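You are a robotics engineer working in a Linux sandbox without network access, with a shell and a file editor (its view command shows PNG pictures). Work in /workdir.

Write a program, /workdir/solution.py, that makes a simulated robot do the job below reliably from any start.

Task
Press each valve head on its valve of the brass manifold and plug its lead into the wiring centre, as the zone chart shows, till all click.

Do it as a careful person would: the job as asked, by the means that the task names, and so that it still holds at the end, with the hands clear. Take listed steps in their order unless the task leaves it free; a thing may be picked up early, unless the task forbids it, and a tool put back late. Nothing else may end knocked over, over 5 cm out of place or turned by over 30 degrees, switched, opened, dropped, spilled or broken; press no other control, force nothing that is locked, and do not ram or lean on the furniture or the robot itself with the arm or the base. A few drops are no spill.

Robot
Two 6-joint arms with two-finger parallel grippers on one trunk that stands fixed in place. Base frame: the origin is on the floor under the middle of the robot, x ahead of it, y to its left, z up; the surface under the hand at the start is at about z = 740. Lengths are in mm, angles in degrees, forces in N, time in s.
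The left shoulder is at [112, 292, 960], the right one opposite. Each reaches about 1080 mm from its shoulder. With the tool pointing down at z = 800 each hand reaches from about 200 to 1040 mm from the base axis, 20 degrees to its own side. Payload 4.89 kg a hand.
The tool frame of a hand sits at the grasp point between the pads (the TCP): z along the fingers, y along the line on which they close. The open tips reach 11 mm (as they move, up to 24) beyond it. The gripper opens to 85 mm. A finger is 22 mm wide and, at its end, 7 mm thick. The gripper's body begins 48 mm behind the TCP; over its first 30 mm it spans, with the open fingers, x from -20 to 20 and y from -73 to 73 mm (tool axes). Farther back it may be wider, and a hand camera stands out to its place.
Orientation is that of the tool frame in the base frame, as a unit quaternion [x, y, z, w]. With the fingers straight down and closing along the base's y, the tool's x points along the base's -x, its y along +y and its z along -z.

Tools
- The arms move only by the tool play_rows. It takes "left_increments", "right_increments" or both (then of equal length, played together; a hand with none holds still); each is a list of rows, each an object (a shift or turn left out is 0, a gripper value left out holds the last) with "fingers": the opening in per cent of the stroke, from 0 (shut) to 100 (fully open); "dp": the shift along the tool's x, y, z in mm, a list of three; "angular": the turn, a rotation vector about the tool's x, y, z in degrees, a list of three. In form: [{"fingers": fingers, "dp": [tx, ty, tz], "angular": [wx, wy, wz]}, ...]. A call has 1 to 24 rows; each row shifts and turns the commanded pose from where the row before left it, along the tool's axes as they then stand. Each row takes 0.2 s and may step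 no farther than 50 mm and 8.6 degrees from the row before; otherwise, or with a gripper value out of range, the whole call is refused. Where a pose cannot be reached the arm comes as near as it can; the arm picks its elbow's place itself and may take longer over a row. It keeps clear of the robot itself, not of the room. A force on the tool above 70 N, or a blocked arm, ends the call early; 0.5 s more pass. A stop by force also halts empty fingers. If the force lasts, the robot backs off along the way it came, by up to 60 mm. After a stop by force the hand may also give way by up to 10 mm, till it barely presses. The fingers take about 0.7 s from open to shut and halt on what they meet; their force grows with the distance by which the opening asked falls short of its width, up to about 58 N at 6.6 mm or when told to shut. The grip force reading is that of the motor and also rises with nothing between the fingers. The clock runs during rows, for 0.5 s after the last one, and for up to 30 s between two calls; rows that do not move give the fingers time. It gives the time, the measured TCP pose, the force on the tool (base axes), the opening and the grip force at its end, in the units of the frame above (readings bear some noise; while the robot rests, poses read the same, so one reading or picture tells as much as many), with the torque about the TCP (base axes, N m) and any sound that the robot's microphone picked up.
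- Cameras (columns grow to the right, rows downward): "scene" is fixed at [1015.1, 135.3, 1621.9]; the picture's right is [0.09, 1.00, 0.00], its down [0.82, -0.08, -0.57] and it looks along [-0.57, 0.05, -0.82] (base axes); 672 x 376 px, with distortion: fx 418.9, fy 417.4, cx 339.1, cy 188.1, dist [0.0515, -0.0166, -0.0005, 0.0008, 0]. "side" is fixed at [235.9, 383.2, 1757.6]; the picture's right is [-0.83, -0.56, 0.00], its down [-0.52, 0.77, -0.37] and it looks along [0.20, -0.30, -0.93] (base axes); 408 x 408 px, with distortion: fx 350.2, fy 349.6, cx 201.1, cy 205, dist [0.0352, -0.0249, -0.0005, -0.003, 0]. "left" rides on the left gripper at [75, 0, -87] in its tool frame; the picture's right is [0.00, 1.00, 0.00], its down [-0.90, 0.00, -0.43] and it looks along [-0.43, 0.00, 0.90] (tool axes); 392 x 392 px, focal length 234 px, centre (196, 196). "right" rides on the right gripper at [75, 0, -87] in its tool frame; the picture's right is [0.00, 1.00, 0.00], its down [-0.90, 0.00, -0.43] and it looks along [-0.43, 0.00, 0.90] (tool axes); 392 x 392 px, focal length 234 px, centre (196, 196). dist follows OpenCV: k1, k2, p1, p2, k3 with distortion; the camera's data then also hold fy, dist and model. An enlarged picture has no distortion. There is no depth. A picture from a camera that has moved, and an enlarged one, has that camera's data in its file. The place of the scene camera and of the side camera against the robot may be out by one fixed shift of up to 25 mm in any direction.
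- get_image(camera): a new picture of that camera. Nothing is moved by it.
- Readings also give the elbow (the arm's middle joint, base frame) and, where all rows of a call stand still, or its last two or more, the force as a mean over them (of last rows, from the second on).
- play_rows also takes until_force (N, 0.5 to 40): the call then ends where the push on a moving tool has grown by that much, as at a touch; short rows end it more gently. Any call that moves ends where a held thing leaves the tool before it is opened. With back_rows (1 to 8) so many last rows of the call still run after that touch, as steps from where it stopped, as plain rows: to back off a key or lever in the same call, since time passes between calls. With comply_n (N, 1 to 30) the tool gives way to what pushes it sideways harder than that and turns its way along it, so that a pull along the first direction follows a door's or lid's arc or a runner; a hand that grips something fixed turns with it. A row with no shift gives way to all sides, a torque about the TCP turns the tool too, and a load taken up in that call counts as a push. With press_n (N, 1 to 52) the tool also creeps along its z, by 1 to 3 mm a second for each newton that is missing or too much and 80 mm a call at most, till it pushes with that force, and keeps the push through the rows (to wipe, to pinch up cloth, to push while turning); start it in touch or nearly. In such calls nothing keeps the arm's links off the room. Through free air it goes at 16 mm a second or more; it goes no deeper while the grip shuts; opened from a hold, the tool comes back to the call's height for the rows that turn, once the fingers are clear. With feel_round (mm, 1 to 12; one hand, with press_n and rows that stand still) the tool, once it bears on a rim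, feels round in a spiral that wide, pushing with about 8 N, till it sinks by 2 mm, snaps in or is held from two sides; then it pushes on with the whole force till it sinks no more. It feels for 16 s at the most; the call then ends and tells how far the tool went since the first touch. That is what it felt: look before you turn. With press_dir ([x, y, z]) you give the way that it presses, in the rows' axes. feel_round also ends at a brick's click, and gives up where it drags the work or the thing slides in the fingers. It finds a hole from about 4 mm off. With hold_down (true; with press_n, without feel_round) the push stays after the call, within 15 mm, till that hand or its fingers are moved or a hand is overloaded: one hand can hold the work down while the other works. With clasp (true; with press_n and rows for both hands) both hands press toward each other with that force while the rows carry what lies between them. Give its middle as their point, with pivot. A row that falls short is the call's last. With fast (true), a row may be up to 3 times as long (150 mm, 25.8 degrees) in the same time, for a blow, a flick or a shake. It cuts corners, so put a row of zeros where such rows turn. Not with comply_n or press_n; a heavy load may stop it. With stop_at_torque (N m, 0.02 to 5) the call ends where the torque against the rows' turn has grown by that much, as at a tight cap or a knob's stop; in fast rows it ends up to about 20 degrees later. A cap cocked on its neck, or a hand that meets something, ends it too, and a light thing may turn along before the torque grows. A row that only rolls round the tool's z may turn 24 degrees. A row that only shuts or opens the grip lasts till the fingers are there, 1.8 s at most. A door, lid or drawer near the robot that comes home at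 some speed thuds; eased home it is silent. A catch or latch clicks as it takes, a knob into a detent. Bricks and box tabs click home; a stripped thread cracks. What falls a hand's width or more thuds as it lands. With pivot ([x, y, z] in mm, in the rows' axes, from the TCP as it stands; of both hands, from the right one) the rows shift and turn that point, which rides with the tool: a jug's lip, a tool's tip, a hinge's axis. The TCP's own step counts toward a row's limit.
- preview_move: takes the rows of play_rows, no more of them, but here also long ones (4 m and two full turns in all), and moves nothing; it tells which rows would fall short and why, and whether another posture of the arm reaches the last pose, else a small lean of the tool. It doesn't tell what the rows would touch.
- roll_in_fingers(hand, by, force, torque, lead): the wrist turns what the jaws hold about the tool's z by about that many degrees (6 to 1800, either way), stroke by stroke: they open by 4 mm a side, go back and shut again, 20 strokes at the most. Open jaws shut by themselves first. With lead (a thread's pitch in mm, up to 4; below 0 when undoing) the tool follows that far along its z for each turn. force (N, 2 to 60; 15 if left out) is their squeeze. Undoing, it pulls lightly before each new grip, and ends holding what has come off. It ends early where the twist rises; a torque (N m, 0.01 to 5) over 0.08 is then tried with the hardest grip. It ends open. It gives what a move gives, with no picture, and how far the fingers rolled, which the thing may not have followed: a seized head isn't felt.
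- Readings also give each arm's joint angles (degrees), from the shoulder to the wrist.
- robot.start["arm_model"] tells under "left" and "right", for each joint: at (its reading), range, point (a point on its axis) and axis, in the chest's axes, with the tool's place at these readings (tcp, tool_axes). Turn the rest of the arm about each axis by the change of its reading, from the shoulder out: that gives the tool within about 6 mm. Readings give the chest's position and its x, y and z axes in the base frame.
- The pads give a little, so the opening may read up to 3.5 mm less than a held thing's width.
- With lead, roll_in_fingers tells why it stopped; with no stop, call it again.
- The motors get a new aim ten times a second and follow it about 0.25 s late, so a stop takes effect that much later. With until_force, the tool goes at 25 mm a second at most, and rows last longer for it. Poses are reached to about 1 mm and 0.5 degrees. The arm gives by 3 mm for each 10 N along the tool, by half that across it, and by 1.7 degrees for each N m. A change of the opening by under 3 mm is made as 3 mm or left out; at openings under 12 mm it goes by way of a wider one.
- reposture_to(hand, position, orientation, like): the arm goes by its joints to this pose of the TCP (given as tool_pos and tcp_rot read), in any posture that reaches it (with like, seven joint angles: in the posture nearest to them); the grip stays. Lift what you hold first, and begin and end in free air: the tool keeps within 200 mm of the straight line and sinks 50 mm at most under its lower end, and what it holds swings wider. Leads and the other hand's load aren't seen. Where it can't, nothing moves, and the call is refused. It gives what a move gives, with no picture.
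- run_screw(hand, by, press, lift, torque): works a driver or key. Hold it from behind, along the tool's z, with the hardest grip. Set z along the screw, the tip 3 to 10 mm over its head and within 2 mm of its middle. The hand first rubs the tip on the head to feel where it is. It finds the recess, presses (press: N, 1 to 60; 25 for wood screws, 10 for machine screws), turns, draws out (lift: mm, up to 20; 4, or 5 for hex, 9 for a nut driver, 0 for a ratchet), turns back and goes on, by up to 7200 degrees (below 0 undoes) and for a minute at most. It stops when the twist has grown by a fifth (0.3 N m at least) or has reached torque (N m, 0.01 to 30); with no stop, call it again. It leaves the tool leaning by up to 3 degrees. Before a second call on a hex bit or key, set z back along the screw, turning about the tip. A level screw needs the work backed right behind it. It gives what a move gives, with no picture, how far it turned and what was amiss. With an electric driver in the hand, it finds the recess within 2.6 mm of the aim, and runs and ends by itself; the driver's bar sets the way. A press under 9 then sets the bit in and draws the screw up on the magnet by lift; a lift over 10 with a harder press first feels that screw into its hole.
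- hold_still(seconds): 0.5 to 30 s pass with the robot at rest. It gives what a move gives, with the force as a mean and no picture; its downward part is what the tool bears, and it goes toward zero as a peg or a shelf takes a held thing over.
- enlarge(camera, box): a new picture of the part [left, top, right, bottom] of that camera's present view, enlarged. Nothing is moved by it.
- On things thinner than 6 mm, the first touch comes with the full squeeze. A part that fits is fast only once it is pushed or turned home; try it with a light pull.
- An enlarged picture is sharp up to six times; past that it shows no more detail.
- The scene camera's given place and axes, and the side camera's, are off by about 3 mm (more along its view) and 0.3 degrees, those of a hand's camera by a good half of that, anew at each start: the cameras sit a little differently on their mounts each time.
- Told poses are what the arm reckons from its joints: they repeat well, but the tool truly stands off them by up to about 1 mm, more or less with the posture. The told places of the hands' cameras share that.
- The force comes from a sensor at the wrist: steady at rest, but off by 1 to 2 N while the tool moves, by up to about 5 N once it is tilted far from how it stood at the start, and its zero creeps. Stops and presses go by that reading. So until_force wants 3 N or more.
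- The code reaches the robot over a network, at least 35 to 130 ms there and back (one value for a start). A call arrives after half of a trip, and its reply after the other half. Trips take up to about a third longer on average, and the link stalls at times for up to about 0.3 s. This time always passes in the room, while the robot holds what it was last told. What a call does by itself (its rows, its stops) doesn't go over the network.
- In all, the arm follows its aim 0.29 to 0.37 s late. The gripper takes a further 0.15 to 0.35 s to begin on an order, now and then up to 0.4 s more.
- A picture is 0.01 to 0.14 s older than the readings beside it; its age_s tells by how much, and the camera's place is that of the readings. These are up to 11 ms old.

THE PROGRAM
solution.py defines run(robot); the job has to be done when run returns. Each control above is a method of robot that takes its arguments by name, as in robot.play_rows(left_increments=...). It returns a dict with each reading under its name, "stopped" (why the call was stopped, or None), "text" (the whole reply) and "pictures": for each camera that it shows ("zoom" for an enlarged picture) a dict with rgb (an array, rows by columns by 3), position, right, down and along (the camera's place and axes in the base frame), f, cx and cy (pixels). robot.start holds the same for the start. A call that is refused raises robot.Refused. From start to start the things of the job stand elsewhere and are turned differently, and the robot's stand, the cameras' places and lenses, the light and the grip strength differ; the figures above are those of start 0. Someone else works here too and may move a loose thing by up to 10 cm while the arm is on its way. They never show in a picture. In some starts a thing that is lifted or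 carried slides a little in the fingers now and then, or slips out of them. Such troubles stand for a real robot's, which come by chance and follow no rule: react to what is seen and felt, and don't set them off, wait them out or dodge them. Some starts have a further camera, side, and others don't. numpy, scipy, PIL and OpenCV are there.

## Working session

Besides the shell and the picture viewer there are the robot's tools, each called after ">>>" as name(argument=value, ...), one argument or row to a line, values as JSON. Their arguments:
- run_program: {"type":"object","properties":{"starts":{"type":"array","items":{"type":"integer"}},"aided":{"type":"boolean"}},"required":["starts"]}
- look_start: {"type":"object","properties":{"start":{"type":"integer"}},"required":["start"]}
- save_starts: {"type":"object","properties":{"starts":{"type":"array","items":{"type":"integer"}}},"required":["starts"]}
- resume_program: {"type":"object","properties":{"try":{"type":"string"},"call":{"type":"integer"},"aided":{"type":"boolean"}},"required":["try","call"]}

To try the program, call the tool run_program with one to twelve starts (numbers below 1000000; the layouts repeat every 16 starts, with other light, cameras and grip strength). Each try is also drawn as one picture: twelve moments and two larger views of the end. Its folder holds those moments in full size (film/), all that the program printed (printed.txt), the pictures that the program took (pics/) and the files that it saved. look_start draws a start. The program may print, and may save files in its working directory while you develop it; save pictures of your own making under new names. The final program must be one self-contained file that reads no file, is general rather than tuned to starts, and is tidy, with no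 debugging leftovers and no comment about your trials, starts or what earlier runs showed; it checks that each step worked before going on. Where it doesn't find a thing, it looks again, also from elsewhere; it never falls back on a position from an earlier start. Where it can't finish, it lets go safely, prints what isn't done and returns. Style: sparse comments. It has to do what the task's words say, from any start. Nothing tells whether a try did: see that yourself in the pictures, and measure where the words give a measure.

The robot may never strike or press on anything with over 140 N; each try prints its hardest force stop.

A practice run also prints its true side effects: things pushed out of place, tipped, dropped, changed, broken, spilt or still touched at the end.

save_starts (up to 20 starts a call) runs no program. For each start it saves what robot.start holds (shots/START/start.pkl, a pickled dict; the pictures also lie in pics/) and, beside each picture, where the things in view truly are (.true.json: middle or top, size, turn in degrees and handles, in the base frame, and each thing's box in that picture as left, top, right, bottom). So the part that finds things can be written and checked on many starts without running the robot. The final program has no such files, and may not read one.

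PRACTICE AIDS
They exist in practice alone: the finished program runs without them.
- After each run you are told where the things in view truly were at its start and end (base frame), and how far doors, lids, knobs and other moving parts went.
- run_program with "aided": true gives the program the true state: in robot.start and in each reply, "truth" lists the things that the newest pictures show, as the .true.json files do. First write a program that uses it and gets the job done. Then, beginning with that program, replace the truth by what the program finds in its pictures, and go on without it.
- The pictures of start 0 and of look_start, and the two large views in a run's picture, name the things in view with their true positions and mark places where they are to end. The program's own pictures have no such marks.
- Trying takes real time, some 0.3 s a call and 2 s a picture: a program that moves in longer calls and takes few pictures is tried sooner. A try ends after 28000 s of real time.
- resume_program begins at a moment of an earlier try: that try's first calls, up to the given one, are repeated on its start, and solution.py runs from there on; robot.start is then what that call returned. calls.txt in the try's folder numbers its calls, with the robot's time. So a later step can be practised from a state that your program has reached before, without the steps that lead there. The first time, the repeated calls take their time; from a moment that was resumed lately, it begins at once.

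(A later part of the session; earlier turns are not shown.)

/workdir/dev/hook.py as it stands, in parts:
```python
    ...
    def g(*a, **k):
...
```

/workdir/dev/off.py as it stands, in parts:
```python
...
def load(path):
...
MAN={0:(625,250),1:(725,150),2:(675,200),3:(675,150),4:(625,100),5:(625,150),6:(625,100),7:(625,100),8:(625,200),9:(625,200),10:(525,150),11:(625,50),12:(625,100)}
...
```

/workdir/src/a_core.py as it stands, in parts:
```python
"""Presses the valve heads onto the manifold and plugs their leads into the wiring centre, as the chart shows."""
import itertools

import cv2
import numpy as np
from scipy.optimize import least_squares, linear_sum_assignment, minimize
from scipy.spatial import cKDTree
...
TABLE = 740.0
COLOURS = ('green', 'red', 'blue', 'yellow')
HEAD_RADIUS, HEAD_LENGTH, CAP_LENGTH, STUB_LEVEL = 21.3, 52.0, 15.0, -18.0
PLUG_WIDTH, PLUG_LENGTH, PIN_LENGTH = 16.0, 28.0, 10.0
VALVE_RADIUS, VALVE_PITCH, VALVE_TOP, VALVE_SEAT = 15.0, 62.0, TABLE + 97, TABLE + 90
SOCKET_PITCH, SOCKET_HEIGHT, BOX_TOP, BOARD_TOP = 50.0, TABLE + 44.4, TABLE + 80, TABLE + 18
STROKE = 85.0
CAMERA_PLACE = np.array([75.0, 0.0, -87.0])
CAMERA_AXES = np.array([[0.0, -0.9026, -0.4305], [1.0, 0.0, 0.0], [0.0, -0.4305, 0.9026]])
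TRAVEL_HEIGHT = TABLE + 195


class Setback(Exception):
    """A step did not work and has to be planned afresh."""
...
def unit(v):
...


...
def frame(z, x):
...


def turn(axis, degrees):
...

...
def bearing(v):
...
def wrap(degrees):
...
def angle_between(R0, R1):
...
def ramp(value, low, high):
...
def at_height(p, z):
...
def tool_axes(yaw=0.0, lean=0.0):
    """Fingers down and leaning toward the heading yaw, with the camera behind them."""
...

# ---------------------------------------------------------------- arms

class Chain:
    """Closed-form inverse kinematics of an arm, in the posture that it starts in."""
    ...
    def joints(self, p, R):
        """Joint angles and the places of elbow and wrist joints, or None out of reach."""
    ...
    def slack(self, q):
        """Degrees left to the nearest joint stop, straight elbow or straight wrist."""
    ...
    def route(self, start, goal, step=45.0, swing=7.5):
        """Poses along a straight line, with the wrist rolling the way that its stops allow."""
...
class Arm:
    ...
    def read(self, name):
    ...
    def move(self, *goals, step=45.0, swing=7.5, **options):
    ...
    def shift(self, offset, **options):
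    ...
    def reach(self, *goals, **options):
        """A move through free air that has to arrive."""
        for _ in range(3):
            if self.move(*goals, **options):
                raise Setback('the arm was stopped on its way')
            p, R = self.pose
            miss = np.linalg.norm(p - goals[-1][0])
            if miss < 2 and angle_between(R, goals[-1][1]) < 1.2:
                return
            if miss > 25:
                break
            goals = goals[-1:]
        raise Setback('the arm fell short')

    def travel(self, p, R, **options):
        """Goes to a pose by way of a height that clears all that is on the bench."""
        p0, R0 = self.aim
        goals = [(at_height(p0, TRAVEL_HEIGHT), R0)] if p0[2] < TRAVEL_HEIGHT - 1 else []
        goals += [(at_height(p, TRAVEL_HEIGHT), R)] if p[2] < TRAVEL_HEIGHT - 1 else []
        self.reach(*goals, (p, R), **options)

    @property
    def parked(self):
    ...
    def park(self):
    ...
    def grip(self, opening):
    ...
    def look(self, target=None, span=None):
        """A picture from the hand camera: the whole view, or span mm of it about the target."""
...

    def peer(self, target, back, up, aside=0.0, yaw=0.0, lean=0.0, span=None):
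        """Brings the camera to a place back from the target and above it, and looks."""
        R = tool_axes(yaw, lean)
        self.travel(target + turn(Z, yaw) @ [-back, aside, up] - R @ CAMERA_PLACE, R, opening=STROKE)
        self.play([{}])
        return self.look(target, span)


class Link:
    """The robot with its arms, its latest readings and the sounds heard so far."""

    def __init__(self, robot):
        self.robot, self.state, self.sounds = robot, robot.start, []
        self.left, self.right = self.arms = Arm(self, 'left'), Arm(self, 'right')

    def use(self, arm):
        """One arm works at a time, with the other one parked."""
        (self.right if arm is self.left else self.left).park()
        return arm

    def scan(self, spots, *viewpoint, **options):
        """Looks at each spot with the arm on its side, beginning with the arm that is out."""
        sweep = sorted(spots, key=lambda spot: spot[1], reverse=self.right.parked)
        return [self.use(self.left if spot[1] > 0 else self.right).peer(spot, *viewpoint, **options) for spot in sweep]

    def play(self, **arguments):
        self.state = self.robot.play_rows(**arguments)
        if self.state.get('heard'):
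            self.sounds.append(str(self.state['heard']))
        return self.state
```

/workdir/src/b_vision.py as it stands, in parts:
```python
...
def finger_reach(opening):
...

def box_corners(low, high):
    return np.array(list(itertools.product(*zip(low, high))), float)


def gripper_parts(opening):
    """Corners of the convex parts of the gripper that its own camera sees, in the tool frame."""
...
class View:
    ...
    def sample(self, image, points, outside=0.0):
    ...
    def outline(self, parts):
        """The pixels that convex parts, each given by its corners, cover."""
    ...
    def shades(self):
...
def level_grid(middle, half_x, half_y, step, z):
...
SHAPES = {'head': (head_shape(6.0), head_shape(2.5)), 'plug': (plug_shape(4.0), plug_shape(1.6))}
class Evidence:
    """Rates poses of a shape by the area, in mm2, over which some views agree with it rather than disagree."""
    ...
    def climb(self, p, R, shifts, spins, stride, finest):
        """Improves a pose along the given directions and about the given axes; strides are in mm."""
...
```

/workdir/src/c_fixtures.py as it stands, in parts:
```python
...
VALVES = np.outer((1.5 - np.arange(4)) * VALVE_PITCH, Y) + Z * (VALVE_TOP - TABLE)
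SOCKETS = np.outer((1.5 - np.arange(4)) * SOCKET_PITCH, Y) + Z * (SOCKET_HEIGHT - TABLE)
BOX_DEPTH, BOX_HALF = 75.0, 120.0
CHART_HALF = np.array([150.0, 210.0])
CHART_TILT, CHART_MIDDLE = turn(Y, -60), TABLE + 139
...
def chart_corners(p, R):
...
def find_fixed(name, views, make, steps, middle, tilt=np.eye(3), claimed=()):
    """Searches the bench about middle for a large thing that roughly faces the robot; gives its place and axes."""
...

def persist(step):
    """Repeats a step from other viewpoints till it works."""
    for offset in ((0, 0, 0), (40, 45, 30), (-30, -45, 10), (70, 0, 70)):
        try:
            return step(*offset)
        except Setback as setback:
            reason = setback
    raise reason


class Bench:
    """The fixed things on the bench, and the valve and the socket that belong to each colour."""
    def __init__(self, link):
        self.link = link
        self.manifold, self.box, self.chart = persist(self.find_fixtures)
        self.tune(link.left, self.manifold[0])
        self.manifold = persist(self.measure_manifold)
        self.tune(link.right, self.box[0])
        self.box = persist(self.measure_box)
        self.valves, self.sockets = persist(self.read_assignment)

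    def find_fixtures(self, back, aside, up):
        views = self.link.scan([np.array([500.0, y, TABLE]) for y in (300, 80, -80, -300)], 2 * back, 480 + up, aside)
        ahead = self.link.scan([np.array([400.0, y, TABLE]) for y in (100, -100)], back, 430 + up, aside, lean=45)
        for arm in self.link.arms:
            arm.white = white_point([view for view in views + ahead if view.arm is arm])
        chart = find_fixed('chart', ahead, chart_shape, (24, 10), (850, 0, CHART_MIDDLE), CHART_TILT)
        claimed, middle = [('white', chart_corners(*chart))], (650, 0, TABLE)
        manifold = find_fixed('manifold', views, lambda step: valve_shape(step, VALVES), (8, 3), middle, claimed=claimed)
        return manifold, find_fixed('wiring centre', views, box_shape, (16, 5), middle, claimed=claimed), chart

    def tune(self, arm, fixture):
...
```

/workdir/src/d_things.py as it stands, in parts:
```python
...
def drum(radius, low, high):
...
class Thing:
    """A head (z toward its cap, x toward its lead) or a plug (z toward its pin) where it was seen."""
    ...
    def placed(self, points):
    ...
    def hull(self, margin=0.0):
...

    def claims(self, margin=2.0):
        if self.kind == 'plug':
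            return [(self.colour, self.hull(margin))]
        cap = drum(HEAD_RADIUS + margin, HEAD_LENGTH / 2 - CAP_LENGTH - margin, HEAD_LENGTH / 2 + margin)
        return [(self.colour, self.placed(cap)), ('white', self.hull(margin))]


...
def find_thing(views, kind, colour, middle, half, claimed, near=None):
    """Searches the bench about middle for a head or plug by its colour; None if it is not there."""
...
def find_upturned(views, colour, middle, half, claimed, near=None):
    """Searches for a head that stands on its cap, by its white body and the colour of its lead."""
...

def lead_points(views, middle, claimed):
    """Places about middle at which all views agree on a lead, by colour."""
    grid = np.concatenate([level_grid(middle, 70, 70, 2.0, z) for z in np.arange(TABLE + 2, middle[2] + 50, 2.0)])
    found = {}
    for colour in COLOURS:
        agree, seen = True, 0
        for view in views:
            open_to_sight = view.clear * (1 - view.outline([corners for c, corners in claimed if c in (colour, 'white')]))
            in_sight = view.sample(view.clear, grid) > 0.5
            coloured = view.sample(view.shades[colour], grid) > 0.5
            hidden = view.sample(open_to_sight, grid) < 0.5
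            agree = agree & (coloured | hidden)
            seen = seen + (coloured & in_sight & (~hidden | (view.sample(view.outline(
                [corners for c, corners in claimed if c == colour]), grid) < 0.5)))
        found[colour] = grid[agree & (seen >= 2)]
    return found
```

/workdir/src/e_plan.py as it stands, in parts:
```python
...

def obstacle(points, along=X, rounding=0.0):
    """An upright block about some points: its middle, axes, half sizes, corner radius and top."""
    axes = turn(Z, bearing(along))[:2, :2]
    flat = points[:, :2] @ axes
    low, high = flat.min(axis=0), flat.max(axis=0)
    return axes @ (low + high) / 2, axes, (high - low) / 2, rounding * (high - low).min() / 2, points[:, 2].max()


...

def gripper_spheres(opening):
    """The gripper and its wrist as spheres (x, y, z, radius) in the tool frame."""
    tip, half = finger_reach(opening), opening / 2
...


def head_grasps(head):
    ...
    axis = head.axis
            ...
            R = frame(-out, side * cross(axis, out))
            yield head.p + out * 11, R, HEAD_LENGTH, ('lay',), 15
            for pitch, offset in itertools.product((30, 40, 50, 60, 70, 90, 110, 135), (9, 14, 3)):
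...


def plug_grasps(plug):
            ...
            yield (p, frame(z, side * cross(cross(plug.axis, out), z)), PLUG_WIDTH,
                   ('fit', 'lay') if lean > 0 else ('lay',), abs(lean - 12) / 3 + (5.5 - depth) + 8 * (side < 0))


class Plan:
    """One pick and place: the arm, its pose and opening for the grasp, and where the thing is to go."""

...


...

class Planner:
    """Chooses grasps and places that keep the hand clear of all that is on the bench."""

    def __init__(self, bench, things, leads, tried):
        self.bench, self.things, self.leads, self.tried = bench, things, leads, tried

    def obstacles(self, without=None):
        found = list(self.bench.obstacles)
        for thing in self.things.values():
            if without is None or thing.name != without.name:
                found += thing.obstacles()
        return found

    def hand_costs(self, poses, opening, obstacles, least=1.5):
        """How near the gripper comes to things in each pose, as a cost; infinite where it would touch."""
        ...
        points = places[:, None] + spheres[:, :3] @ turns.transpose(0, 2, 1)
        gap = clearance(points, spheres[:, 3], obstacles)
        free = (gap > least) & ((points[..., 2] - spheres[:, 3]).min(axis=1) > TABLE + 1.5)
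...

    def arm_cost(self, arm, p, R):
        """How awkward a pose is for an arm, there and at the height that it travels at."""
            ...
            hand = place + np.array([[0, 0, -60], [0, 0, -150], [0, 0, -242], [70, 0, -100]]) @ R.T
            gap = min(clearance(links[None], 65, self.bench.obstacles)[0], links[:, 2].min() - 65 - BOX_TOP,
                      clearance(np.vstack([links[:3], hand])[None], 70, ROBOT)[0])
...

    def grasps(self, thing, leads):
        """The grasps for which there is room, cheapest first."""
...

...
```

```bash
cd /workdir; python3 - <<'E'
s=open('src/a_core.py').read()
s=s.replace("TRAVEL_HEIGHT = TABLE + 195\n","TRAVEL_HEIGHT = TABLE + 195\nHOVER, RELEASE = 60.0, 16.0\n")
s=s.replace("import itertools\n","import itertools\nfrom collections import Counter, namedtuple\n")
s=s.replace("from scipy.optimize import least_squares, linear_sum_assignment, minimize","from scipy.optimize import least_squares")
s=s.replace('''        goals += [(at_height(p, TRAVEL_HEIGHT), R)] if p[2] < TRAVEL_HEIGHT - 1 else []
        self.reach(*goals, (p, R), **options)
''','''        above = at_height(p, max(p[2], TRAVEL_HEIGHT)), R
        direct = self.chain.route(goals[0] if goals else self.aim, above)
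        if direct is None or min(self.chain.slack(self.chain.joints(*pose)[0]) for pose in direct) < 2:
            goals.append((np.array([430, (p0[1] + p[1]) / 2, TRAVEL_HEIGHT + 70]), tool_axes()))
        self.reach(*goals, *([above] if p[2] < TRAVEL_HEIGHT - 1 else []), (p, R), **options)
''')
a=s.index("    def peer("); b=s.index("class Link:")
s=s[:a]+'''    def peer(self, target, *viewpoint, span=None, **options):
        self.travel(*looking_at(target, *viewpoint, **options), opening=STROKE)
        self.play([{}])
        return self.look(target, span)


'''+s[b:]
s=s.replace('''

# ---------------------------------------------------------------- arms''','''

def looking_at(target, back, up, aside=0.0, yaw=0.0, lean=0.0):
    """The tool pose that puts the hand camera back from a target and above it."""
    R = tool_axes(yaw, lean)
    return target + turn(Z, yaw) @ [-back, aside, up] - R @ CAMERA_PLACE, R


def within(pose, thing_pose):
    """A thing's pose in the frame of a tool."""
    return pose[1].T @ (thing_pose[0] - pose[0]), pose[1].T @ thing_pose[1]


def holding(hold, thing_pose):
    """The tool pose that brings a thing, held so, to a pose."""
    R = thing_pose[1] @ hold[1].T
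    return thing_pose[0] - R @ hold[0], R


def box_corners(low, high):
    return np.array(list(itertools.product(*zip(low, high))), float)


def obstacle(points, along=X, rounding=0.0):
    """An upright block about some points: its middle, axes, half sizes, corner radius and top."""
    axes = turn(Z, bearing(along))[:2, :2]
    flat = points[:, :2] @ axes
    low, high = flat.min(axis=0), flat.max(axis=0)
    return axes @ (low + high) / 2, axes, (high - low) / 2, rounding * (high - low).min() / 2, points[:, 2].max()


def clearance(points, radii, obstacles):
    """For each set of spheres, the least gap to the obstacles."""
    least = np.full(len(points), np.inf)
    for middle, axes, half, rounding, top in obstacles:
        x, y = np.moveaxis(np.abs((points[..., :2] - middle) @ axes) - (half - rounding), -1, 0)
        flat = np.hypot(np.maximum(x, 0), np.maximum(y, 0)) + np.minimum(np.maximum(x, y), 0) - rounding
        over = points[..., 2] - top
        gaps = np.hypot(np.maximum(flat, 0), np.maximum(over, 0)) + np.minimum(np.maximum(flat, over), 0)
        least = np.minimum(least, (gaps - radii).min(axis=1))
    return least


# ---------------------------------------------------------------- arms''')
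open('src/a_core.py','w').write(s)

s=open('src/b_vision.py').read()
s=s.replace('''def box_corners(low, high):
    return np.array(list(itertools.product(*zip(low, high))), float)


''','')
open('src/b_vision.py','w').write(s)

s=open('src/c_fixtures.py').read()
s=s.replace('''        self.manifold, self.box, self.chart = persist(self.find_fixtures)
''','''        self.manifold, self.box, self.chart, self.edge = persist(self.find_fixtures)
''')
s=s.replace('''        self.valves, self.sockets = persist(self.read_assignment)
''','''        self.valves, self.sockets = persist(self.read_assignment)
        self.lay_out()
''')
s=s.replace('''        return manifold, find_fixed('wiring centre', views, box_shape, (16, 5), middle, claimed=claimed), chart
''','''        box = find_fixed('wiring centre', views, box_shape, (16, 5), middle, claimed=claimed)
        front = np.array([manifold[0][0] - 330, 0, TABLE])
        return manifold, box, chart, find_edge(self.link.scan([front + Y * 150], -40, 400 + up, aside, lean=-20)[0], front)
''')
s=s.replace('''def persist(step):''','''def find_edge(view, near):
    """The x at which the bench's front edge runs."""
    grid = level_grid((near[0], view.place[1]), 130, 200, 2.0, TABLE)
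    wooden = view.sample(view.shades['wood'], grid).mean(axis=1)
    steps = np.cumsum(0.4 - wooden)
    return grid[np.argmax(steps), 0, 0]


def persist(step):''')
s+='''
    def lay_out(self):
        """Works out what the fixed things hide in pictures, what room they take and what room they leave."""
        def part(pose, low, high):
            return pose[0] + box_corners(low, high) @ pose[1].T

        top = BOARD_TOP - TABLE
        bar = part(self.manifold, (-19, -152, top), (19, 152, 84))
        valves = part(self.manifold, (-20, -113, top), (20, 113, VALVE_TOP - TABLE))
        case = part(self.box, (0, -BOX_HALF, top), (BOX_DEPTH, BOX_HALF, BOX_TOP - TABLE))
        self.claims = [('yellow', bar), ('white', bar), ('white', valves), ('white', case)]
        self.claims += [(colour, chart_corners(*self.chart)) for colour in (*COLOURS, 'white')]
        manifold = [bar, valves, part(self.manifold, (-66, -171, 0), (66, 171, top + 1)),
                    part(self.manifold, (-38, -122, 0), (0, 122, top + 8)), part(self.manifold, (0, -105, 0), (66, 105, 60))]
        self.obstacles = [obstacle(points, self.manifold[1][:, 0]) for points in manifold]
        self.obstacles += [obstacle(points, self.box[1][:, 0]) for points in (case, part(self.box, (-4, -146, 0), (80, 146, top + 1)))]
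        for low in np.linspace(-CHART_HALF[0], CHART_HALF[0], 6)[:-1]:
            face = part(self.chart, (low - 25, -CHART_HALF[1] - 5, -60), (low + 60, CHART_HALF[1] + 5, 8))
            self.obstacles.append(obstacle(face, self.chart[1][:, 2]))
        self.obstacles.append(obstacle(box_corners((-100, -520, 0), (min(190, self.edge), 520, TABLE + 57))))
        self.middle = np.array([self.edge + 190, (self.manifold[0][1] + self.box[0][1]) / 2, TABLE])
        spots = level_grid(self.middle, 140, 400, 10.0, TABLE).reshape(-1, 3)
        self.spots = spots[spots[:, 0] < min(self.manifold[0][0], self.box[0][0]) - 70]

    def home(self, kind, colour):
        """The pose of a fitted plug, or of a fitted head with its lead leaving toward the front and the sockets."""
        if kind == 'plug':
            inward = self.box[1][:, 0]
            return self.sockets[colour] - inward * PLUG_LENGTH / 2, frame(inward, Z)
        lead = -0.82 * self.manifold[1][:, 0] + 0.57 * unit(self.box[0] - self.manifold[0])
        return at_height(self.valves[colour], VALVE_SEAT + HEAD_LENGTH / 2), frame(Z, lead)
'''
open('src/c_fixtures.py','w').write(s)

s=open('src/d_things.py').read()
s=s.replace('''    def claims(self''','''    def stub(self):
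        return self.placed(np.mgrid[HEAD_RADIUS:HEAD_RADIUS + 12:2, -4:5:4, -4:5:4].reshape(3, -1).T + Z * STUB_LEVEL)

    def obstacles(self):
        if self.kind == 'head':
            return [obstacle(self.hull(), self.axis, abs(self.axis[2])), obstacle(self.stub(), self.R[:, 0])]
        half = np.array([PLUG_WIDTH / 2, PLUG_WIDTH / 2, PLUG_LENGTH / 2 + PIN_LENGTH - 2])
        return [obstacle(self.placed(box_corners(-half, half)), self.axis)]

    def claims(self''')
a=s.index("def lead_points(")
s=s[:a]+'''def leads_about(views, middle, claimed):
    """The places near middle at which the views agree on a lead."""
    grid = np.concatenate([level_grid(middle, 70, 70, 2.0, z) for z in np.arange(TABLE + 2, middle[2] + 50, 2.0)])
    found = np.zeros(grid.shape[:2], bool)
    for colour in COLOURS:
        agree, seen = True, 0
        for view in views:
            lead = view.shades[colour] * view.clear * (1 - view.outline([part for c, part in claimed if c == colour]))
            hidden = np.maximum(1 - view.clear, view.outline([part for _, part in claimed]))
            shown = view.sample(lead, grid) > 0.5
            agree, seen = agree & (shown | (view.sample(hidden, grid, 1.0) > 0.5)), seen + shown
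        found |= agree & (seen >= 2)
    return grid[found]


def leads_from_above(views, middle):
    """By colour, the places on the bench that leads lie on or pass over."""
    grid = level_grid(middle, 200, 520, 3.0, TABLE + 3)
    steep = [np.linalg.norm((grid - view.place)[..., :2], axis=-1) < 270 for view in views]
    return {colour: grid[np.any([(view.sample(view.shades[colour] * view.clear, grid) > 0.4) & near
                                 for view, near in zip(views, steep)], axis=0)] for colour in COLOURS}


def cover(views, thing):
    """The share of a thing that other colours' leads hide from the steepest view."""
    view = min(views, key=lambda view: np.linalg.norm((view.place - thing.p)[:2]))
    inside = view.outline([thing.hull(-1)])
    return float((inside * sum(view.shades[c] for c in COLOURS if c != thing.colour)).sum() / max(inside.sum(), 1))
'''
open('src/d_things.py','w').write(s)

s=open('src/e_plan.py').read()
a=s.index("def obstacle("); b=s.index("def gripper_spheres")
s=s[:a]+'''Plan = namedtuple('Plan', 'cost arm thing grasp opening width purpose goal')
ROBOT = [obstacle(np.array([x, y, 0]) + drum(radius, 0, top), rounding=1.0) for x, y, radius, top in
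         ((0, 0, 45, 1800), (60, 420, 75, 1030), (60, -420, 75, 1030), (140, 335, 65, 1030), (140, -335, 65, 1030))]


'''+s[b:]
a=s.index("class Plan:"); b=s.index("class Planner:")
s=s[:a]+s[b:]
s=s.replace("head.p + out * 11, R, HEAD_LENGTH","head.p + out * 5, R, HEAD_LENGTH").replace("8 * (side < 0)","8 * (side > 0)")
s=s.replace('''        self.bench, self.things, self.leads, self.tried = bench, things, leads, tried

    def obstacles(self, without=None):
        found = list(self.bench.obstacles)
        for thing in self.things.values():
            if without is None or thing.name != without.name:
                found += thing.obstacles()
        return found

    def hand_costs(self, poses, opening, obstacles, least=1.5):''','''        self.bench, self.thing, self.tried = bench, thing, tried
        self.obstacles = bench.obstacles + sum((other.obstacles() for other in others), [])
        own = leads[thing.colour]
        self.leads = np.vstack([own[np.linalg.norm(own - thing.p, axis=1) > 70], np.zeros(3),
                                *(leads[colour] for colour in COLOURS if colour != thing.colour)])

    def hand_costs(self, poses, opening, least=1.5):''')
s=s.replace("def __init__(self, bench, things, leads, tried):","def __init__(self, bench, thing, others, leads, tried):")
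s=s.replace('''"""Chooses grasps and places that keep the hand clear of all that is on the bench."""''','''"""Chooses grasps and places for one thing that keep the hand clear of all else on the bench."""''')
s=s.replace("gap = clearance(points, spheres[:, 3], obstacles)","gap = clearance(points, spheres[:, 3], self.obstacles)")
s=s.replace("min(clearance(links[None], 65, self.bench.obstacles)[0], links[:, 2].min() - 65 - BOX_TOP,","min(clearance(links[None], 65, self.obstacles)[0], links[:, 2].min() - 80 - TABLE,")
a=s.index("    def grasps(self"); 
s=s[:a]+'''    def viewpoints(self, arm):
        """Three ways to look at the thing from close by that the arm can take."""
        def cost(back, yaw):
            pose = looking_at(self.thing.p, back, 255, yaw=yaw)
            return self.hand_costs([pose], STROKE)[0] + self.arm_cost(arm, *pose)

        slanting = {yaw: cost(125, yaw) + abs(yaw) / 10 for yaw in range(-165, 180, 30)}
        first = min(slanting, key=lambda yaw: slanting[yaw] + slanting[wrap(yaw + 90)])
        if not np.isfinite(slanting[first] + slanting[wrap(first + 90)]):
            raise Setback(f'there is no room to look at the {self.thing.name}')
        return [(125, 255, 0, first), (0, 255, 0, first + 45), (125, 255, 0, first + 90)]

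    def grasps(self, leads):
        """The grasps for which there is room, cheapest first."""
        thing, found = self.thing, []
        options = [grasp for grasp in (head_grasps if thing.kind == 'head' else plug_grasps)(thing) if grasp[1][2, 2] < -0.45]
        leads = np.vstack([leads, thing.stub()]) if thing.kind == 'head' else leads
        for width, (gap, extra) in itertools.product({grasp[2] for grasp in options}, ((9, 0), (4.5, 6))):
            batch, opening = [grasp for grasp in options if grasp[2] == width], width + 2 * gap
            costs = np.max([self.hand_costs([(p - R[:, 2] * back, R) for p, R, *_ in batch], span)
                            for back, span in ((0, width), (0, opening), (HOVER / 2, opening), (HOVER, opening))], axis=0)
            for (p, R, _, purposes, cost), crowding in zip(batch, costs):
                if np.isfinite(crowding):
                    x, y, z = np.abs((leads - p) @ R + [0, 0, 20]).T
                    in_way = (x < 13) & (y > width / 2 - 6) & (y < opening / 2 + 14) & (z < finger_reach(width) + 20)
                    pinched = in_way & (y < opening / 2 + 3)
                    failures = sum(np.linalg.norm(p - q) < 12 and angle_between(R, S) < 14 for q, S in self.tried)
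                    cost += crowding + extra + 60 * ramp(pinched.sum(), 0, 25) + 15 * ramp(in_way.sum(), 0, 40)
                    found.append((cost + 40 * abs(R[2, 1]) + 25 * failures, (p, R), opening, width, purposes))
        return sorted(found, key=lambda grasp: grasp[0])

    def homes(self):
        """The poses in which the thing can be fitted, with their costs."""
        p, R = self.bench.home(self.thing.kind, self.thing.colour)
        if self.thing.kind == 'plug':
            return [((p, R @ turn(Z, roll)), 0) for roll in (0, 90, 180, 270)]
        return [((p, R @ turn(Z, spin)), abs(spin) / 3) for spin in (0, 15, -15, 25, -30)]

    def places(self, hold, upright):
        """Poses on a bare part of the bench, with their costs."""
        thing, spots, axis = self.thing, self.bench.spots, hold[1][:, 2]
        up = axis if upright else unit(axis * axis[2] - Z)
        level = frame(up, Y if abs(up[1]) < 0.7 else X).T @ hold[1]
        height = HEAD_LENGTH / 2 if upright else HEAD_RADIUS if thing.kind == 'head' else PLUG_WIDTH / 2
        costs = (45 * ramp(cKDTree(self.leads).query(spots)[0], 32, 18)
                 + 80 * ramp(clearance(spots[:, None], 0, self.obstacles), 80, 30) ** 2
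                 + np.linalg.norm((spots - thing.p)[:, :2], axis=1) / 12
                 + np.linalg.norm((spots - self.bench.home(thing.kind, thing.colour)[0])[:, :2], axis=1) / 25
                 + 30 * ramp(spots[:, 0] - self.bench.edge, 130, 50))
        found = []
        for _ in range(8):
            best = np.argmin(costs)
            for yaw in range(0, 360, 20):
                R = turn(Z, yaw) @ level
                swing = abs(bearing(R[:, 2])) if thing.kind == 'plug' else angle_between(R, thing.R)
                found.append(((spots[best] + Z * height, R), costs[best] + swing / 6))
            costs[np.linalg.norm(spots - spots[best], axis=1) < 45] = np.inf
        return found

    def best_goal(self, arm, grasp, width, purpose):
        hold = within(grasp, (self.thing.p, self.thing.R))
        goals = self.homes() if purpose == 'fit' else self.places(hold, purpose == 'stand')
        poses = [holding(hold, goal) for goal, _ in goals]
        costs = np.array([cost for _, cost in goals]) + np.max(
            [self.hand_costs([(p - R[:, 2] * back, R) for p, R in poses], width + RELEASE, least=0.5)
             for back in (0, HOVER)], axis=0)
        roll = arm.chain.joints(*grasp)[0][5]
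        best = (np.inf, None)
        for k in np.argsort(costs)[:40]:
            if costs[k] < best[0]:
                cost = costs[k] + self.arm_cost(arm, *poses[k])
                if cost < best[0]:
                    cost += 40 * ramp(abs(arm.chain.joints(*poses[k])[0][5] - roll), 140, 300)
                    best = min(best, (cost, goals[k][0]), key=lambda option: option[0])
        return best

    def plan(self, arms, leads=np.zeros((0, 3))):
        """The best way to fit the thing, or else to bring it into a pose from which it can be fitted."""
        grasps, plans = self.grasps(leads), []
        for purpose, detour in (('fit', 0), ('stand', 70), ('lay', 170 if self.thing.kind == 'head' else 70)):
            for arm in arms:
                if plans and min(plan.cost for plan in plans) < detour:
                    break
                usable = ((cost + self.arm_cost(arm, *grasp), grasp, opening, width)
                          for cost, grasp, opening, width, purposes in grasps if purpose in purposes)
                usable = sorted(itertools.islice((option for option in usable if np.isfinite(option[0])), 40),
                                key=lambda option: option[0])
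                for cost, grasp, opening, width in usable[:24 if purpose == 'fit' else 6]:
                    further, goal = self.best_goal(arm, grasp, width, purpose)
                    if goal is not None:
                        plans.append(Plan(detour + cost + further, arm, self.thing, grasp, opening, width, purpose, goal))
        if not plans:
            raise Setback(f'there is no room to grasp the {self.thing.name}')
        return min(plans, key=lambda plan: plan.cost)

    def way(self, arm, hold, width, goal, lowest=0):
        """The lowest clear way for the held thing from where the arm is to a tool pose: up, across and down."""
        (p0, R0), (p1, R1) = arm.aim, goal
        radius = 36 if self.thing.kind == 'head' else 26
        for height in (40, 65, 90, 120, 150, 190, 240):
            z = max(TABLE + 30 + height, p0[2], p1[2])
            ends = (at_height(p0, z), R0), (at_height(p1, z), R1)
            poses = arm.chain.route(*ends, step=12)
            if height >= lowest and poses:
                held = np.array([p + R @ hold[0] for p, R in poses])
                gaps = clearance(held[:, None], radius, self.obstacles)
                if gaps.min() > min(8, gaps[-1] - 1) and self.hand_costs(poses, width, least=8).max() < np.inf:
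                    return [*ends, goal]
        raise Setback(f'there is no clear way for the {self.thing.name}')
'''
open('src/e_plan.py','w').write(s)
E
cat > src/f_job.py <<'E'
# ---------------------------------------------------------------- handling

class Errand:
    """Carries out one plan: grasps the thing, carries it, and fits it or sets it down."""

    def __init__(self, plan, planner, claimed, failures):
        self.plan, self.planner, self.claimed, self.failures = plan, planner, claimed, failures
        self.arm, self.thing, self.hold = plan.arm, plan.thing, None

    def run(self):
        """Gives the thing as it is left."""
        try:
            self.pick()
            if self.plan.purpose == 'fit':
                self.fit()
            else:
                self.set_down(self.plan.goal)
        except Setback:
            self.back_out()
            raise
        return Thing(self.thing.kind, self.thing.colour, *self.plan.goal)

    def sight(self, p, R, shifts, spins):
        """Where a picture from the hand shows the thing that is expected at a pose, and how well."""
        self.arm.play([{}])
        view = self.arm.look(p, 120 if self.thing.kind == 'head' else 85)
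        for shape, stride in zip(SHAPES[self.thing.kind], (3, 1)):
            evidence = Evidence([view], shape, self.thing.colour, p, self.claimed)
            p, R, _ = evidence.climb(p, R, shifts, spins, stride, stride / 8)
        return p, R, evidence.match(p, R)

    def pick(self):
        arm, thing, (p, R) = self.arm, self.thing, self.plan.grasp
        arm.travel(p - R[:, 2] * HOVER, R, opening=self.plan.opening)
        seen, axes, match = self.sight(thing.p, thing.R, [X, Y], [Z / 25])
        if match < 0.2 or np.linalg.norm(seen - thing.p) > 4 or axes[:, 2] @ thing.axis < 0.99:
            raise Setback(f'the {thing.name} is no longer where it was')
        arm.move((p, R), step=5, until_force=6)
        if np.linalg.norm(arm.pose[0] - p) > 2.5:
            raise Setback(f'something is in the way of the {thing.name}')
        arm.grip(0)
        if not self.gripping():
            raise Setback(f'the fingers did not close cleanly on the {thing.name}')
        self.hold = within(arm.pose, (thing.p, thing.R))[0] * [1, 0, 1], R.T @ thing.R

    def gripping(self):
        return abs(self.arm.width - self.plan.width + 0.3) < 2.2

    def check_hold(self):
        """Looks whether the thing has slid in the fingers, and takes that into account."""
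        if not self.gripping():
            raise Setback(f'the {self.thing.name} slipped')
        place, axes = self.arm.pose
        p, R = place + axes @ self.hold[0], axes @ self.hold[1]
        seen, turned, match = self.sight(p, R, [axes[:, 0], axes[:, 2]], [axes[:, 1] / 22])
        if match < 0.2:
            raise Setback(f'the {self.thing.name} sits askew in the fingers')
        if np.linalg.norm(seen - p) > 1.8 or angle_between(R, turned) > 4:
            self.hold = within(self.arm.pose, (seen, turned))

    def pose_for(self, thing_pose, offset):
        p, R = holding(self.hold, thing_pose)
        return p + offset, R

    def carry(self, goal):
        arm = self.arm
        for pose in self.planner.way(arm, self.hold, self.plan.width, goal, 50 * min(self.failures, 4)):
            if np.linalg.norm(pose[0] - arm.aim[0]) > 1 or angle_between(pose[1], arm.aim[1]) > 1:
                # The force reading drifts as the tool tilts, so only a level carry can be guarded closely.
                guard = 11 if pose[1][:, 2] @ arm.aim[1][:, 2] > 0.9 else 20
                if arm.move(pose, step=20, until_force=guard):
                    raise Setback(f'the {self.thing.name} ' + ('is held back' if self.gripping() else 'slipped'))
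        if np.linalg.norm(arm.pose[0] - goal[0]) > 5:
            raise Setback('the arm fell short')

    def set_down(self, thing_pose):
        self.carry(self.pose_for(thing_pose, Z * 30))
        self.check_hold()
        self.check_room(self.pose_for(thing_pose, 0))
        self.arm.reach(self.pose_for(thing_pose, Z * 30))
        self.arm.move(self.pose_for(thing_pose, -Z * 5), step=3, until_force=4)
        self.let_go()

    def check_room(self, pose):
        if self.planner.hand_costs([pose], self.plan.width, least=-1)[0] == np.inf:
            raise Setback(f'the {self.thing.name} has slid too far in the fingers')

    def let_go(self):
        arm, self.hold = self.arm, None
        arm.grip(max(arm.width, self.plan.width) + RELEASE)
        arm.move((arm.aim[0] - arm.aim[1][:, 2] * HOVER, arm.aim[1]), step=20, until_force=12)

    def fit(self):
        arm, home = self.arm, self.plan.goal
        if self.thing.kind == 'head':
            way, travel = -Z, VALVE_TOP - VALVE_SEAT
            staging = Z * (travel + 14) - self.planner.bench.manifold[1][:, 0] * 75
        else:
            way, travel = home[1][:, 2], PIN_LENGTH
            staging = -way * (travel + 22)
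        if np.linalg.norm(self.thing.p - home[0]) < travel + 3:
            if self.press(self.pose_for(home, 0)[0], way):
                return self.ease_off(way)
        else:
            self.carry(self.pose_for(home, staging))
        for feeling in (False, True, True):
            self.check_hold()
            self.check_room(self.pose_for(home, 0))
            if arm.move(self.pose_for(home, -way * (travel + 14)), step=20, until_force=11):
                raise Setback(f'the {self.thing.name} is held back')
            for gap in (7, 3.5):
                arm.move(self.pose_for(home, -way * (travel + gap)), step=3, until_force=6)
            if feeling:
                heard = len(arm.link.sounds)
                arm.play([{}] * 3, press_n=35, feel_round=7, press_dir=(arm.pose[1].T @ way).tolist())
                arm.aim = arm.pose
                if arm.link.clicked(heard):
                    return self.ease_off(way)
            if self.press(self.pose_for(home, 0)[0], way):
                return self.ease_off(way)
            arm.move((arm.pose[0] - way * (travel + 14), arm.aim[1]), step=8)
        raise Setback(f'the {self.thing.name} does not go home')

    def press(self, home, way):
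        """Pushes on in small steps; true once the thing has clicked, false if it only bears on the rim."""
        arm = self.arm
        heard, rest, touch = len(arm.link.sounds), arm.force, None
        for _ in range(30):
            push, short = (rest - arm.force) @ way, (home - arm.pose[0]) @ way
            if arm.link.clicked(heard):
                return True
            if push > 55 or short < -7 or not self.gripping():
                return abs(short) < 2.5 and push > 55
            if touch is None and push > 5:
                touch = push, short
            if push > 20 and short > 4 and touch[1] - short < 0.06 * (push - touch[0]):
                return False
            arm.shift(way * 1.8, loaded=True)
        return False

    def ease_off(self, way):
        p, R = self.arm.pose
        self.arm.move((p + way * 1.5, R), loaded=True)
        self.let_go()

    def back_out(self):
        """After a setback, leaves the thing on the bench and the hand above it."""
        arm = self.arm
        if self.hold is not None and arm.width > self.plan.width - 6:
            p, R = self.plan.grasp
            try:
                self.carry((p + Z * 30, R))
            except Setback:
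                pass
            arm.move((at_height(arm.aim[0], p[2] - 6), arm.aim[1]), step=5, until_force=5)
        self.let_go()


class Job:
    def __init__(self, link):
        self.link, self.bench = link, Bench(link)
        self.things, self.leads, self.covered, self.fitted = {}, {}, {}, set()
        self.failures, self.tried = Counter(), []

    def claims(self, without=None):
        return self.bench.claims + sum((thing.claims() for key, thing in self.things.items() if key != without), [])

    def find(self, views, key, middle, half, near=None):
        claimed = self.claims(key)
        thing = find_thing(views, *key, middle, half, claimed, near)
        if thing is None and key[0] == 'head':
            return find_upturned(views, key[1], middle, half, claimed, near)
        return thing

    def survey(self, back=0, aside=0, up=0):
        """Finds the things that are not fitted yet."""
        middle = self.bench.middle
        views = self.link.scan([middle + Y * (y + aside) for y in (330, 110, -110, -330)], 20 + back, 440 + up, lean=-10)
        self.things = {key: self.things[key] for key in self.fitted}
        for kind, second_look in itertools.product(('head', 'plug'), (False, True)):
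            for key in [(kind, colour) for colour in COLOURS if (kind, colour) not in self.things]:
                thing = (self.find(views, key, middle, (230, 620)) if second_look and kind == 'head' else
                         None if second_look else find_thing(views, *key, middle, (230, 620), self.claims()))
                if thing is not None:
                    self.things[key], self.covered[key] = thing, cover(views, thing)
        self.leads = leads_from_above(views, middle)

    def planner(self, key):
        others = [thing for other, thing in self.things.items() if other != key]
        return Planner(self.bench, self.things[key], others, self.leads, self.tried)

    def install(self, key):
        for _ in range(4):
            planner, near = self.planner(key), self.things[key].p
            arm = self.link.use(planner.plan(self.link.arms).arm)
            views = [arm.peer(near, *viewpoint, span=170) for viewpoint in planner.viewpoints(arm)]
            thing = self.find(views, key, near, (70, 70), near)
            if thing is None:
                raise Setback(f'the {key[1]} {key[0]} is not where it was')
            self.things[key] = thing
            planner = self.planner(key)
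            plan = planner.plan([arm], leads_about(views, thing.p, self.claims()))
            self.tried.append(plan.grasp)
            self.things[key] = Errand(plan, planner, self.claims(key), self.failures[key]).run()
            if plan.purpose == 'fit':
                return self.fitted.add(key)
        raise Setback(f'the {key[1]} {key[0]} does not come to rest as it should')

    def pending(self):
        """What can be done next: heads first, and a plug only once its head is on."""
        heads, plugs = ([(kind, colour) for colour in COLOURS if (kind, colour) not in self.fitted
                         and self.failures[kind, colour] < 8] for kind in ('head', 'plug'))
        return heads or [key for key in plugs if ('head', key[1]) in self.fitted]

    def turn_of(self, key):
        """Things under other leads wait; heads near the edge and plugs for the nearer sockets go first."""
        if key[0] == 'head':
            order = min(self.things[key].p[0] - self.bench.edge, 200)
        else:
            order = np.linalg.norm(self.bench.sockets[key[1]] - self.bench.manifold[0])
        return order + 1500 * self.covered[key] + 60 * self.failures[key]

    def inspect(self):
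        """Looks at all that was fitted, and takes off the list what is not in its place."""
        for kind, arm, (p, R) in (('plug', self.link.right, self.bench.box), ('head', self.link.left, self.bench.manifold)):
            keys = [key for key in self.fitted if key[0] == kind]
            if keys:
                middle = np.mean([self.things[key].p for key in keys], axis=0)
                views = [self.link.use(arm).peer(middle, 140, 230, aside, lean=8, span=300) for aside in (-50, 50)]
                for key in keys:
                    thing = self.things[key]
                    evidence = Evidence(views, SHAPES[kind][1], key[1], thing.p, self.claims(key))
                    seen = evidence.climb(thing.p, thing.R, [thing.axis], [], 2, 0.2)[0]
                    if (seen - thing.p) @ thing.axis * (1 if kind == 'head' else -1) > 4 or evidence.match(seen, thing.R, ['own']) < 0.15:
                        self.fitted.remove(key)
                        self.failures[key] += 1

    def work(self):
        misses = 0
        for _ in range(60):
            try:
                if not self.pending():
                    self.inspect()
                    if not self.pending():
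                        return
                self.survey(*VIEWPOINTS[misses % len(VIEWPOINTS)])
                seen = [key for key in self.pending() if key in self.things]
                if not seen:
                    misses += 1
                    self.failures.update(self.pending())
                    continue
                key = min(seen, key=self.turn_of)
                try:
                    self.install(key)
                except Setback as setback:
                    self.failures[key] += 1
                    print('Trying again:', setback)
            except Setback:
                misses += 1


def run(robot):
    link, left_to_do = Link(robot), 'all of it'
    try:
        job = Job(link)
        job.work()
        left_to_do = ', '.join(f'the {colour} {kind}' for kind in ('head', 'plug') for colour in COLOURS
                               if (kind, colour) not in job.fitted)
    except (Setback, robot.Refused) as setback:
        print('Giving up:', setback)
    for arm in link.arms:
        try:
            arm.park()
        except (Setback, robot.Refused):
            print(f'The {arm.side} arm could not be parked.')
    print(f'Not done: {left_to_do}.' if left_to_do else 'All heads and plugs have clicked home.')
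E
python3 - <<'E'
s=open('/workdir/src/a_core.py').read()
s=s.replace('''    def play(self, **arguments):''','''    def clicked(self, since):
        return any('snap' in sound or 'click' in sound for sound in self.sounds[since:])

    def play(self, **arguments):''')
s=s.replace("HOVER, RELEASE = 60.0, 16.0\n","HOVER, RELEASE = 60.0, 16.0\nVIEWPOINTS = (0, 0, 0), (40, 45, 30), (-30, -45, 10), (70, 0, 70)\n")
open('/workdir/src/a_core.py','w').write(s)
s=open('/workdir/src/c_fixtures.py').read()
s=s.replace("for offset in ((0, 0, 0), (40, 45, 30), (-30, -45, 10), (70, 0, 70)):","for offset in VIEWPOINTS:")
open('/workdir/src/c_fixtures.py','w').write(s)
E
cat > tmp/p.py <<'E'
exec(open('dev/off.py').read())
class R0:
    def __init__(s,k): s.start=pickle.load(open(f'shots/{k}/start.pkl','rb'))
for run,s in (('011',17),('011',19),('011',20),('011',26),('010',27),('010',28)):
    if len(sys.argv)>1 and str(s) not in sys.argv: continue
    V=load(f'runs/{run}_start{s}/views.pkl')[-4:]; m=np.array([*MAN[s%16],740.])
    link=Link(R0(s%16)); link.scan=lambda *a,**k:V
    b=Bench.__new__(Bench); b.link=link; b.manifold=(m,np.eye(3)); b.box=(m-[25,350,0],np.eye(3)); b.chart=(m+[200,-100,139],CHART_TILT); b.edge=m[0]-340
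    b.valves=dict(zip(COLOURS,m+VALVES)); b.sockets=dict(zip(COLOURS,(b.box[0]+SOCKETS)[[2,0,3,1]])); b.lay_out()
    j=Job.__new__(Job); j.link,j.bench=link,b; j.things, j.leads, j.covered, j.fitted = {}, {}, {}, set(); j.failures, j.tried = Counter(), []
    t0=time.time(); j.survey(); print('==',s,'%.1f'%(time.time()-t0))
    for key,t in j.things.items():
        t0=time.time(); pl=j.planner(key)
        try:
            P=pl.plan(link.arms); hold=within(P.grasp,(t.p,t.R)); g=holding(hold,P.goal)
            print(key,t.p,'cov %.2f'%j.covered[key],P.arm.side,P.purpose,'cost %.0f'%P.cost,'open',P.opening,'tilt %.0f->%.0f'%tuple(np.degrees(np.arccos(-r[2,2])) for r in(P.grasp[1],g[1])),P.goal[0],[v[3] for v in pl.viewpoints(P.arm)],'%.1fs'%(time.time()-t0))
        except Setback as e: print(key,t.p,e)
E
python3 tmp/p.py
```

```text
== 17 9.7
('head', 'green') [673.3 -92.4 761.3] there is no room to grasp the green head
('head', 'blue') [423.3 -75.7 761.3] cov 0.00 left stand cost 109 open 60.6 tilt 40->50 [505. -15. 766.] [-75, -30, 15] 0.8s
('head', 'yellow') [571.1 138.2 766. ] cov 0.00 left fit cost 3 open 60.6 tilt 0->0 [725.  57. 856.] [-75, -30, 15] 0.9s
('plug', 'green') [513.3 105.5 748. ] cov 0.00 left lay cost 108 open 34.0 tilt 15->15 [575.  35. 748.] [-75, -30, 15] 0.5s
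('plug', 'blue') [ 498.3 -114.1  748. ] cov 0.00 left fit cost 15 open 34.0 tilt 30->30 [ 686.  -275.   784.4] [-75, -30, 15] 0.4s
('plug', 'yellow') [ 777.8 -688.2  748. ] cov 0.00 right fit cost 13 open 34.0 tilt 30->30 [ 686.  -175.   784.4] [-75, -30, 15] 0.2s
== 19 7.2
('head', 'red') [604.4 -63.4 761.3] cov 0.00 left lay cost 238 open 70.0 tilt 0->0 [535.   15.  761.3] [-75, -30, 15] 1.1s
('head', 'blue') [344.9 -61.2 761.3] cov 0.00 left stand cost 111 open 60.6 tilt 40->50 [525.  15. 766.] [-75, -30, 15] 0.8s
('head', 'yellow') [390.1  64.4 761.3] cov 0.00 left stand cost 108 open 60.6 tilt 40->50 [525.  15. 766.] [-75, -30, 15] 0.9s
('head', 'green') [ 491.9 -131.8  766. ] cov 0.00 right lay cost 209 open 60.6 tilt 45->45 [ 505.  -165.   761.3] [-75, -30, 15] 0.8s
('plug', 'green') [458.  84. 748.] cov 0.00 left fit cost 17 open 34.0 tilt 30->30 [ 636.  -225.   784.4] [-75, -30, 15] 0.4s
('plug', 'red') [559.4 -79.1 748. ] there is no room to grasp the red plug
('plug', 'blue') [439.6 -88.2 748. ] cov 0.00 left lay cost 103 open 34.0 tilt 15->15 [ 535. -235.  748.] [-75, -30, 15] 0.5s
('plug', 'yellow') [ 722.7 -678.2  761.9] cov 0.00 right fit cost 41 open 34.0 tilt 40->12 [ 636.  -175.   784.4] [-75, -30, 15] 0.2s
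== 20 10.7
('head', 'green') [378.8 143.1 766. ] cov 0.00 left fit cost 4 open 60.6 tilt 0->0 [625. 193. 856.] [-75, -30, 15] 1.0s
('head', 'blue') [422.4 -73.  761.3] cov 0.00 right stand cost 114 open 60.6 tilt 20->70 [445. -55. 766.] [-75, -30, 15] 0.7s
('head', 'yellow') [ 384.9 -764.8  679.3] there is no room to grasp the yellow head
('head', 'red') [563.5 -93.8 766. ] cov 0.00 right lay cost 264 open 60.6 tilt 45->45 [ 475.  -175.   761.3] [-75, -30, 15] 0.6s
('plug', 'green') [428.  122.8 748. ] cov 0.00 left fit cost 35 open 25.0 tilt 42->42 [ 586.  -275.   784.4] [-75, -30, 15] 0.2s
('plug', 'blue') [ 388.5 -140.7  748. ] cov 0.00 left fit cost 13 open 34.0 tilt 30->30 [ 586.  -325.   784.4] [-75, -30, 15] 0.4s
('plug', 'yellow') [504.7  64.3 748. ] cov 0.00 left fit cost 15 open 34.0 tilt 30->30 [ 586.  -225.   784.4] [-75, -30, 15] 0.5s
== 26 6.6
('head', 'green') [338.   27.1 761.3] cov 0.00 left stand cost 128 open 60.6 tilt 20->70 [355.  25. 766.] [-75, -30, 15] 0.8s
('head', 'red') [ 471.3 -127.9  761.3] cov 0.00 left lay cost 238 open 70.0 tilt 15->nan [395.  105.  761.3] [-75, -30, 15] 0.8s
('head', 'blue') [236.9 -66.  761.3] cov 0.00 right stand cost 122 open 60.6 tilt 40->50 [395. 105. 766.] [-75, -30, 15] 0.9s
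('head', 'yellow') [247.5  56.4 761.3] cov 0.00 right stand cost 121 open 60.6 tilt 40->50 [395. 105. 766.] [-45, 0, 45] 0.9s
('plug', 'green') [326.2 125.  748. ] cov 0.01 right fit cost 20 open 34.0 tilt 12->12 [ 486.  -225.   784.4] [-75, -30, 15] 0.4s
('plug', 'red') [ 414.3 -150.6  748. ] cov 0.29 right lay cost 147 open 25.0 tilt 45->45 [ 305. -255.  748.] [-75, -30, 15] 0.6s
('plug', 'blue') [ 315.9 -111.   748. ] cov 0.00 left fit cost 13 open 34.0 tilt 30->30 [ 486.  -275.   784.4] [-75, -30, 15] 0.2s
('plug', 'yellow') [ 575.2 -688.   748. ] cov 0.00 right lay cost 115 open 34.0 tilt 0->0 [ 425. -425.  748.] [-75, -30, 15] 0.6s
== 27 8.4
('head', 'green') [371.1   2.7 761.3] cov 0.00 left stand cost 112 open 60.6 tilt 40->50 [475. 155. 766.] [-75, -30, 15] 0.9s
('head', 'blue') [405.3 -82.4 761.3] cov 0.00 left stand cost 109 open 60.6 tilt 40->50 [435. -95. 766.] [-75, -30, 15] 1.0s
('head', 'yellow') [488.7  -6.  761.3] cov 0.00 right stand cost 115 open 60.6 tilt 30->60 [495.  -5. 766.] [-75, -30, 15] 0.9s
('head', 'red') [ 566.4 -162.6  766. ] cov 0.00 right lay cost 223 open 60.6 tilt 45->45 [ 495.  -145.   761.3] [-75, -30, 15] 0.7s
('plug', 'green') [413.9  80.2 748. ] cov 0.00 right fit cost 13 open 34.0 tilt 30->30 [ 586.  -325.   784.4] [-75, -30, 15] 0.3s
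('plug', 'blue') [356.  -99.5 748. ] cov 0.00 left fit cost 48 open 25.0 tilt 42->42 [ 586.  -375.   784.4] [-75, -30, 15] 0.1s
('plug', 'yellow') [ 676.4 -788.5  748. ] cov 0.00 right fit cost 13 open 34.0 tilt 30->30 [ 586.  -275.   784.4] [-75, -30, 15] 0.2s
== 28 9.4
('head', 'green') [329.8  21.5 761.3] cov 0.00 right stand cost 110 open 60.6 tilt 40->50 [425. 165. 766.] [-75, -30, 15] 0.9s
('head', 'blue') [354.4 -71.9 761.3] cov 0.00 left stand cost 108 open 60.6 tilt 40->50 [455. -45. 766.] [-75, -30, 15] 0.8s
('head', 'yellow') [ 386.6 -762.6  684.8] there is no room to grasp the yellow head
('head', 'red') [ 515.2 -127.   766. ] cov 0.00 left lay cost 199 open 60.6 tilt 45->45 [ 515.  -135.   761.3] [-75, -30, 15] 0.7s
('plug', 'green') [413.8  44.8 748. ] cov 0.00 left fit cost 14 open 34.0 tilt 30->30 [ 586.  -275.   784.4] [-75, -30, 15] 0.4s
('plug', 'blue') [ 401.8 -132.7  751.5] there is no room to grasp the blue plug
('plug', 'yellow') [499.3 105.3 750.5] cov 0.00 left fit cost 26 open 34.0 tilt 30->30 [ 586.  -225.   784.4] [-75, -30, 15] 0.2s/workdir/tmp/p.py:16: RuntimeWarning: invalid value encountered in arccos
  print(key,t.p,'cov %.2f'%j.covered[key],P.arm.side,P.purpose,'cost %.0f'%P.cost,'open',P.opening,'tilt %.0f->%.0f'%tuple(np.degrees(np.arccos(-r[2,2])) for r in(P.grasp[1],g[1])),P.goal[0],[v[3] for v in pl.viewpoints(P.arm)],'%.1fs'%(time.time()-t0))
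```

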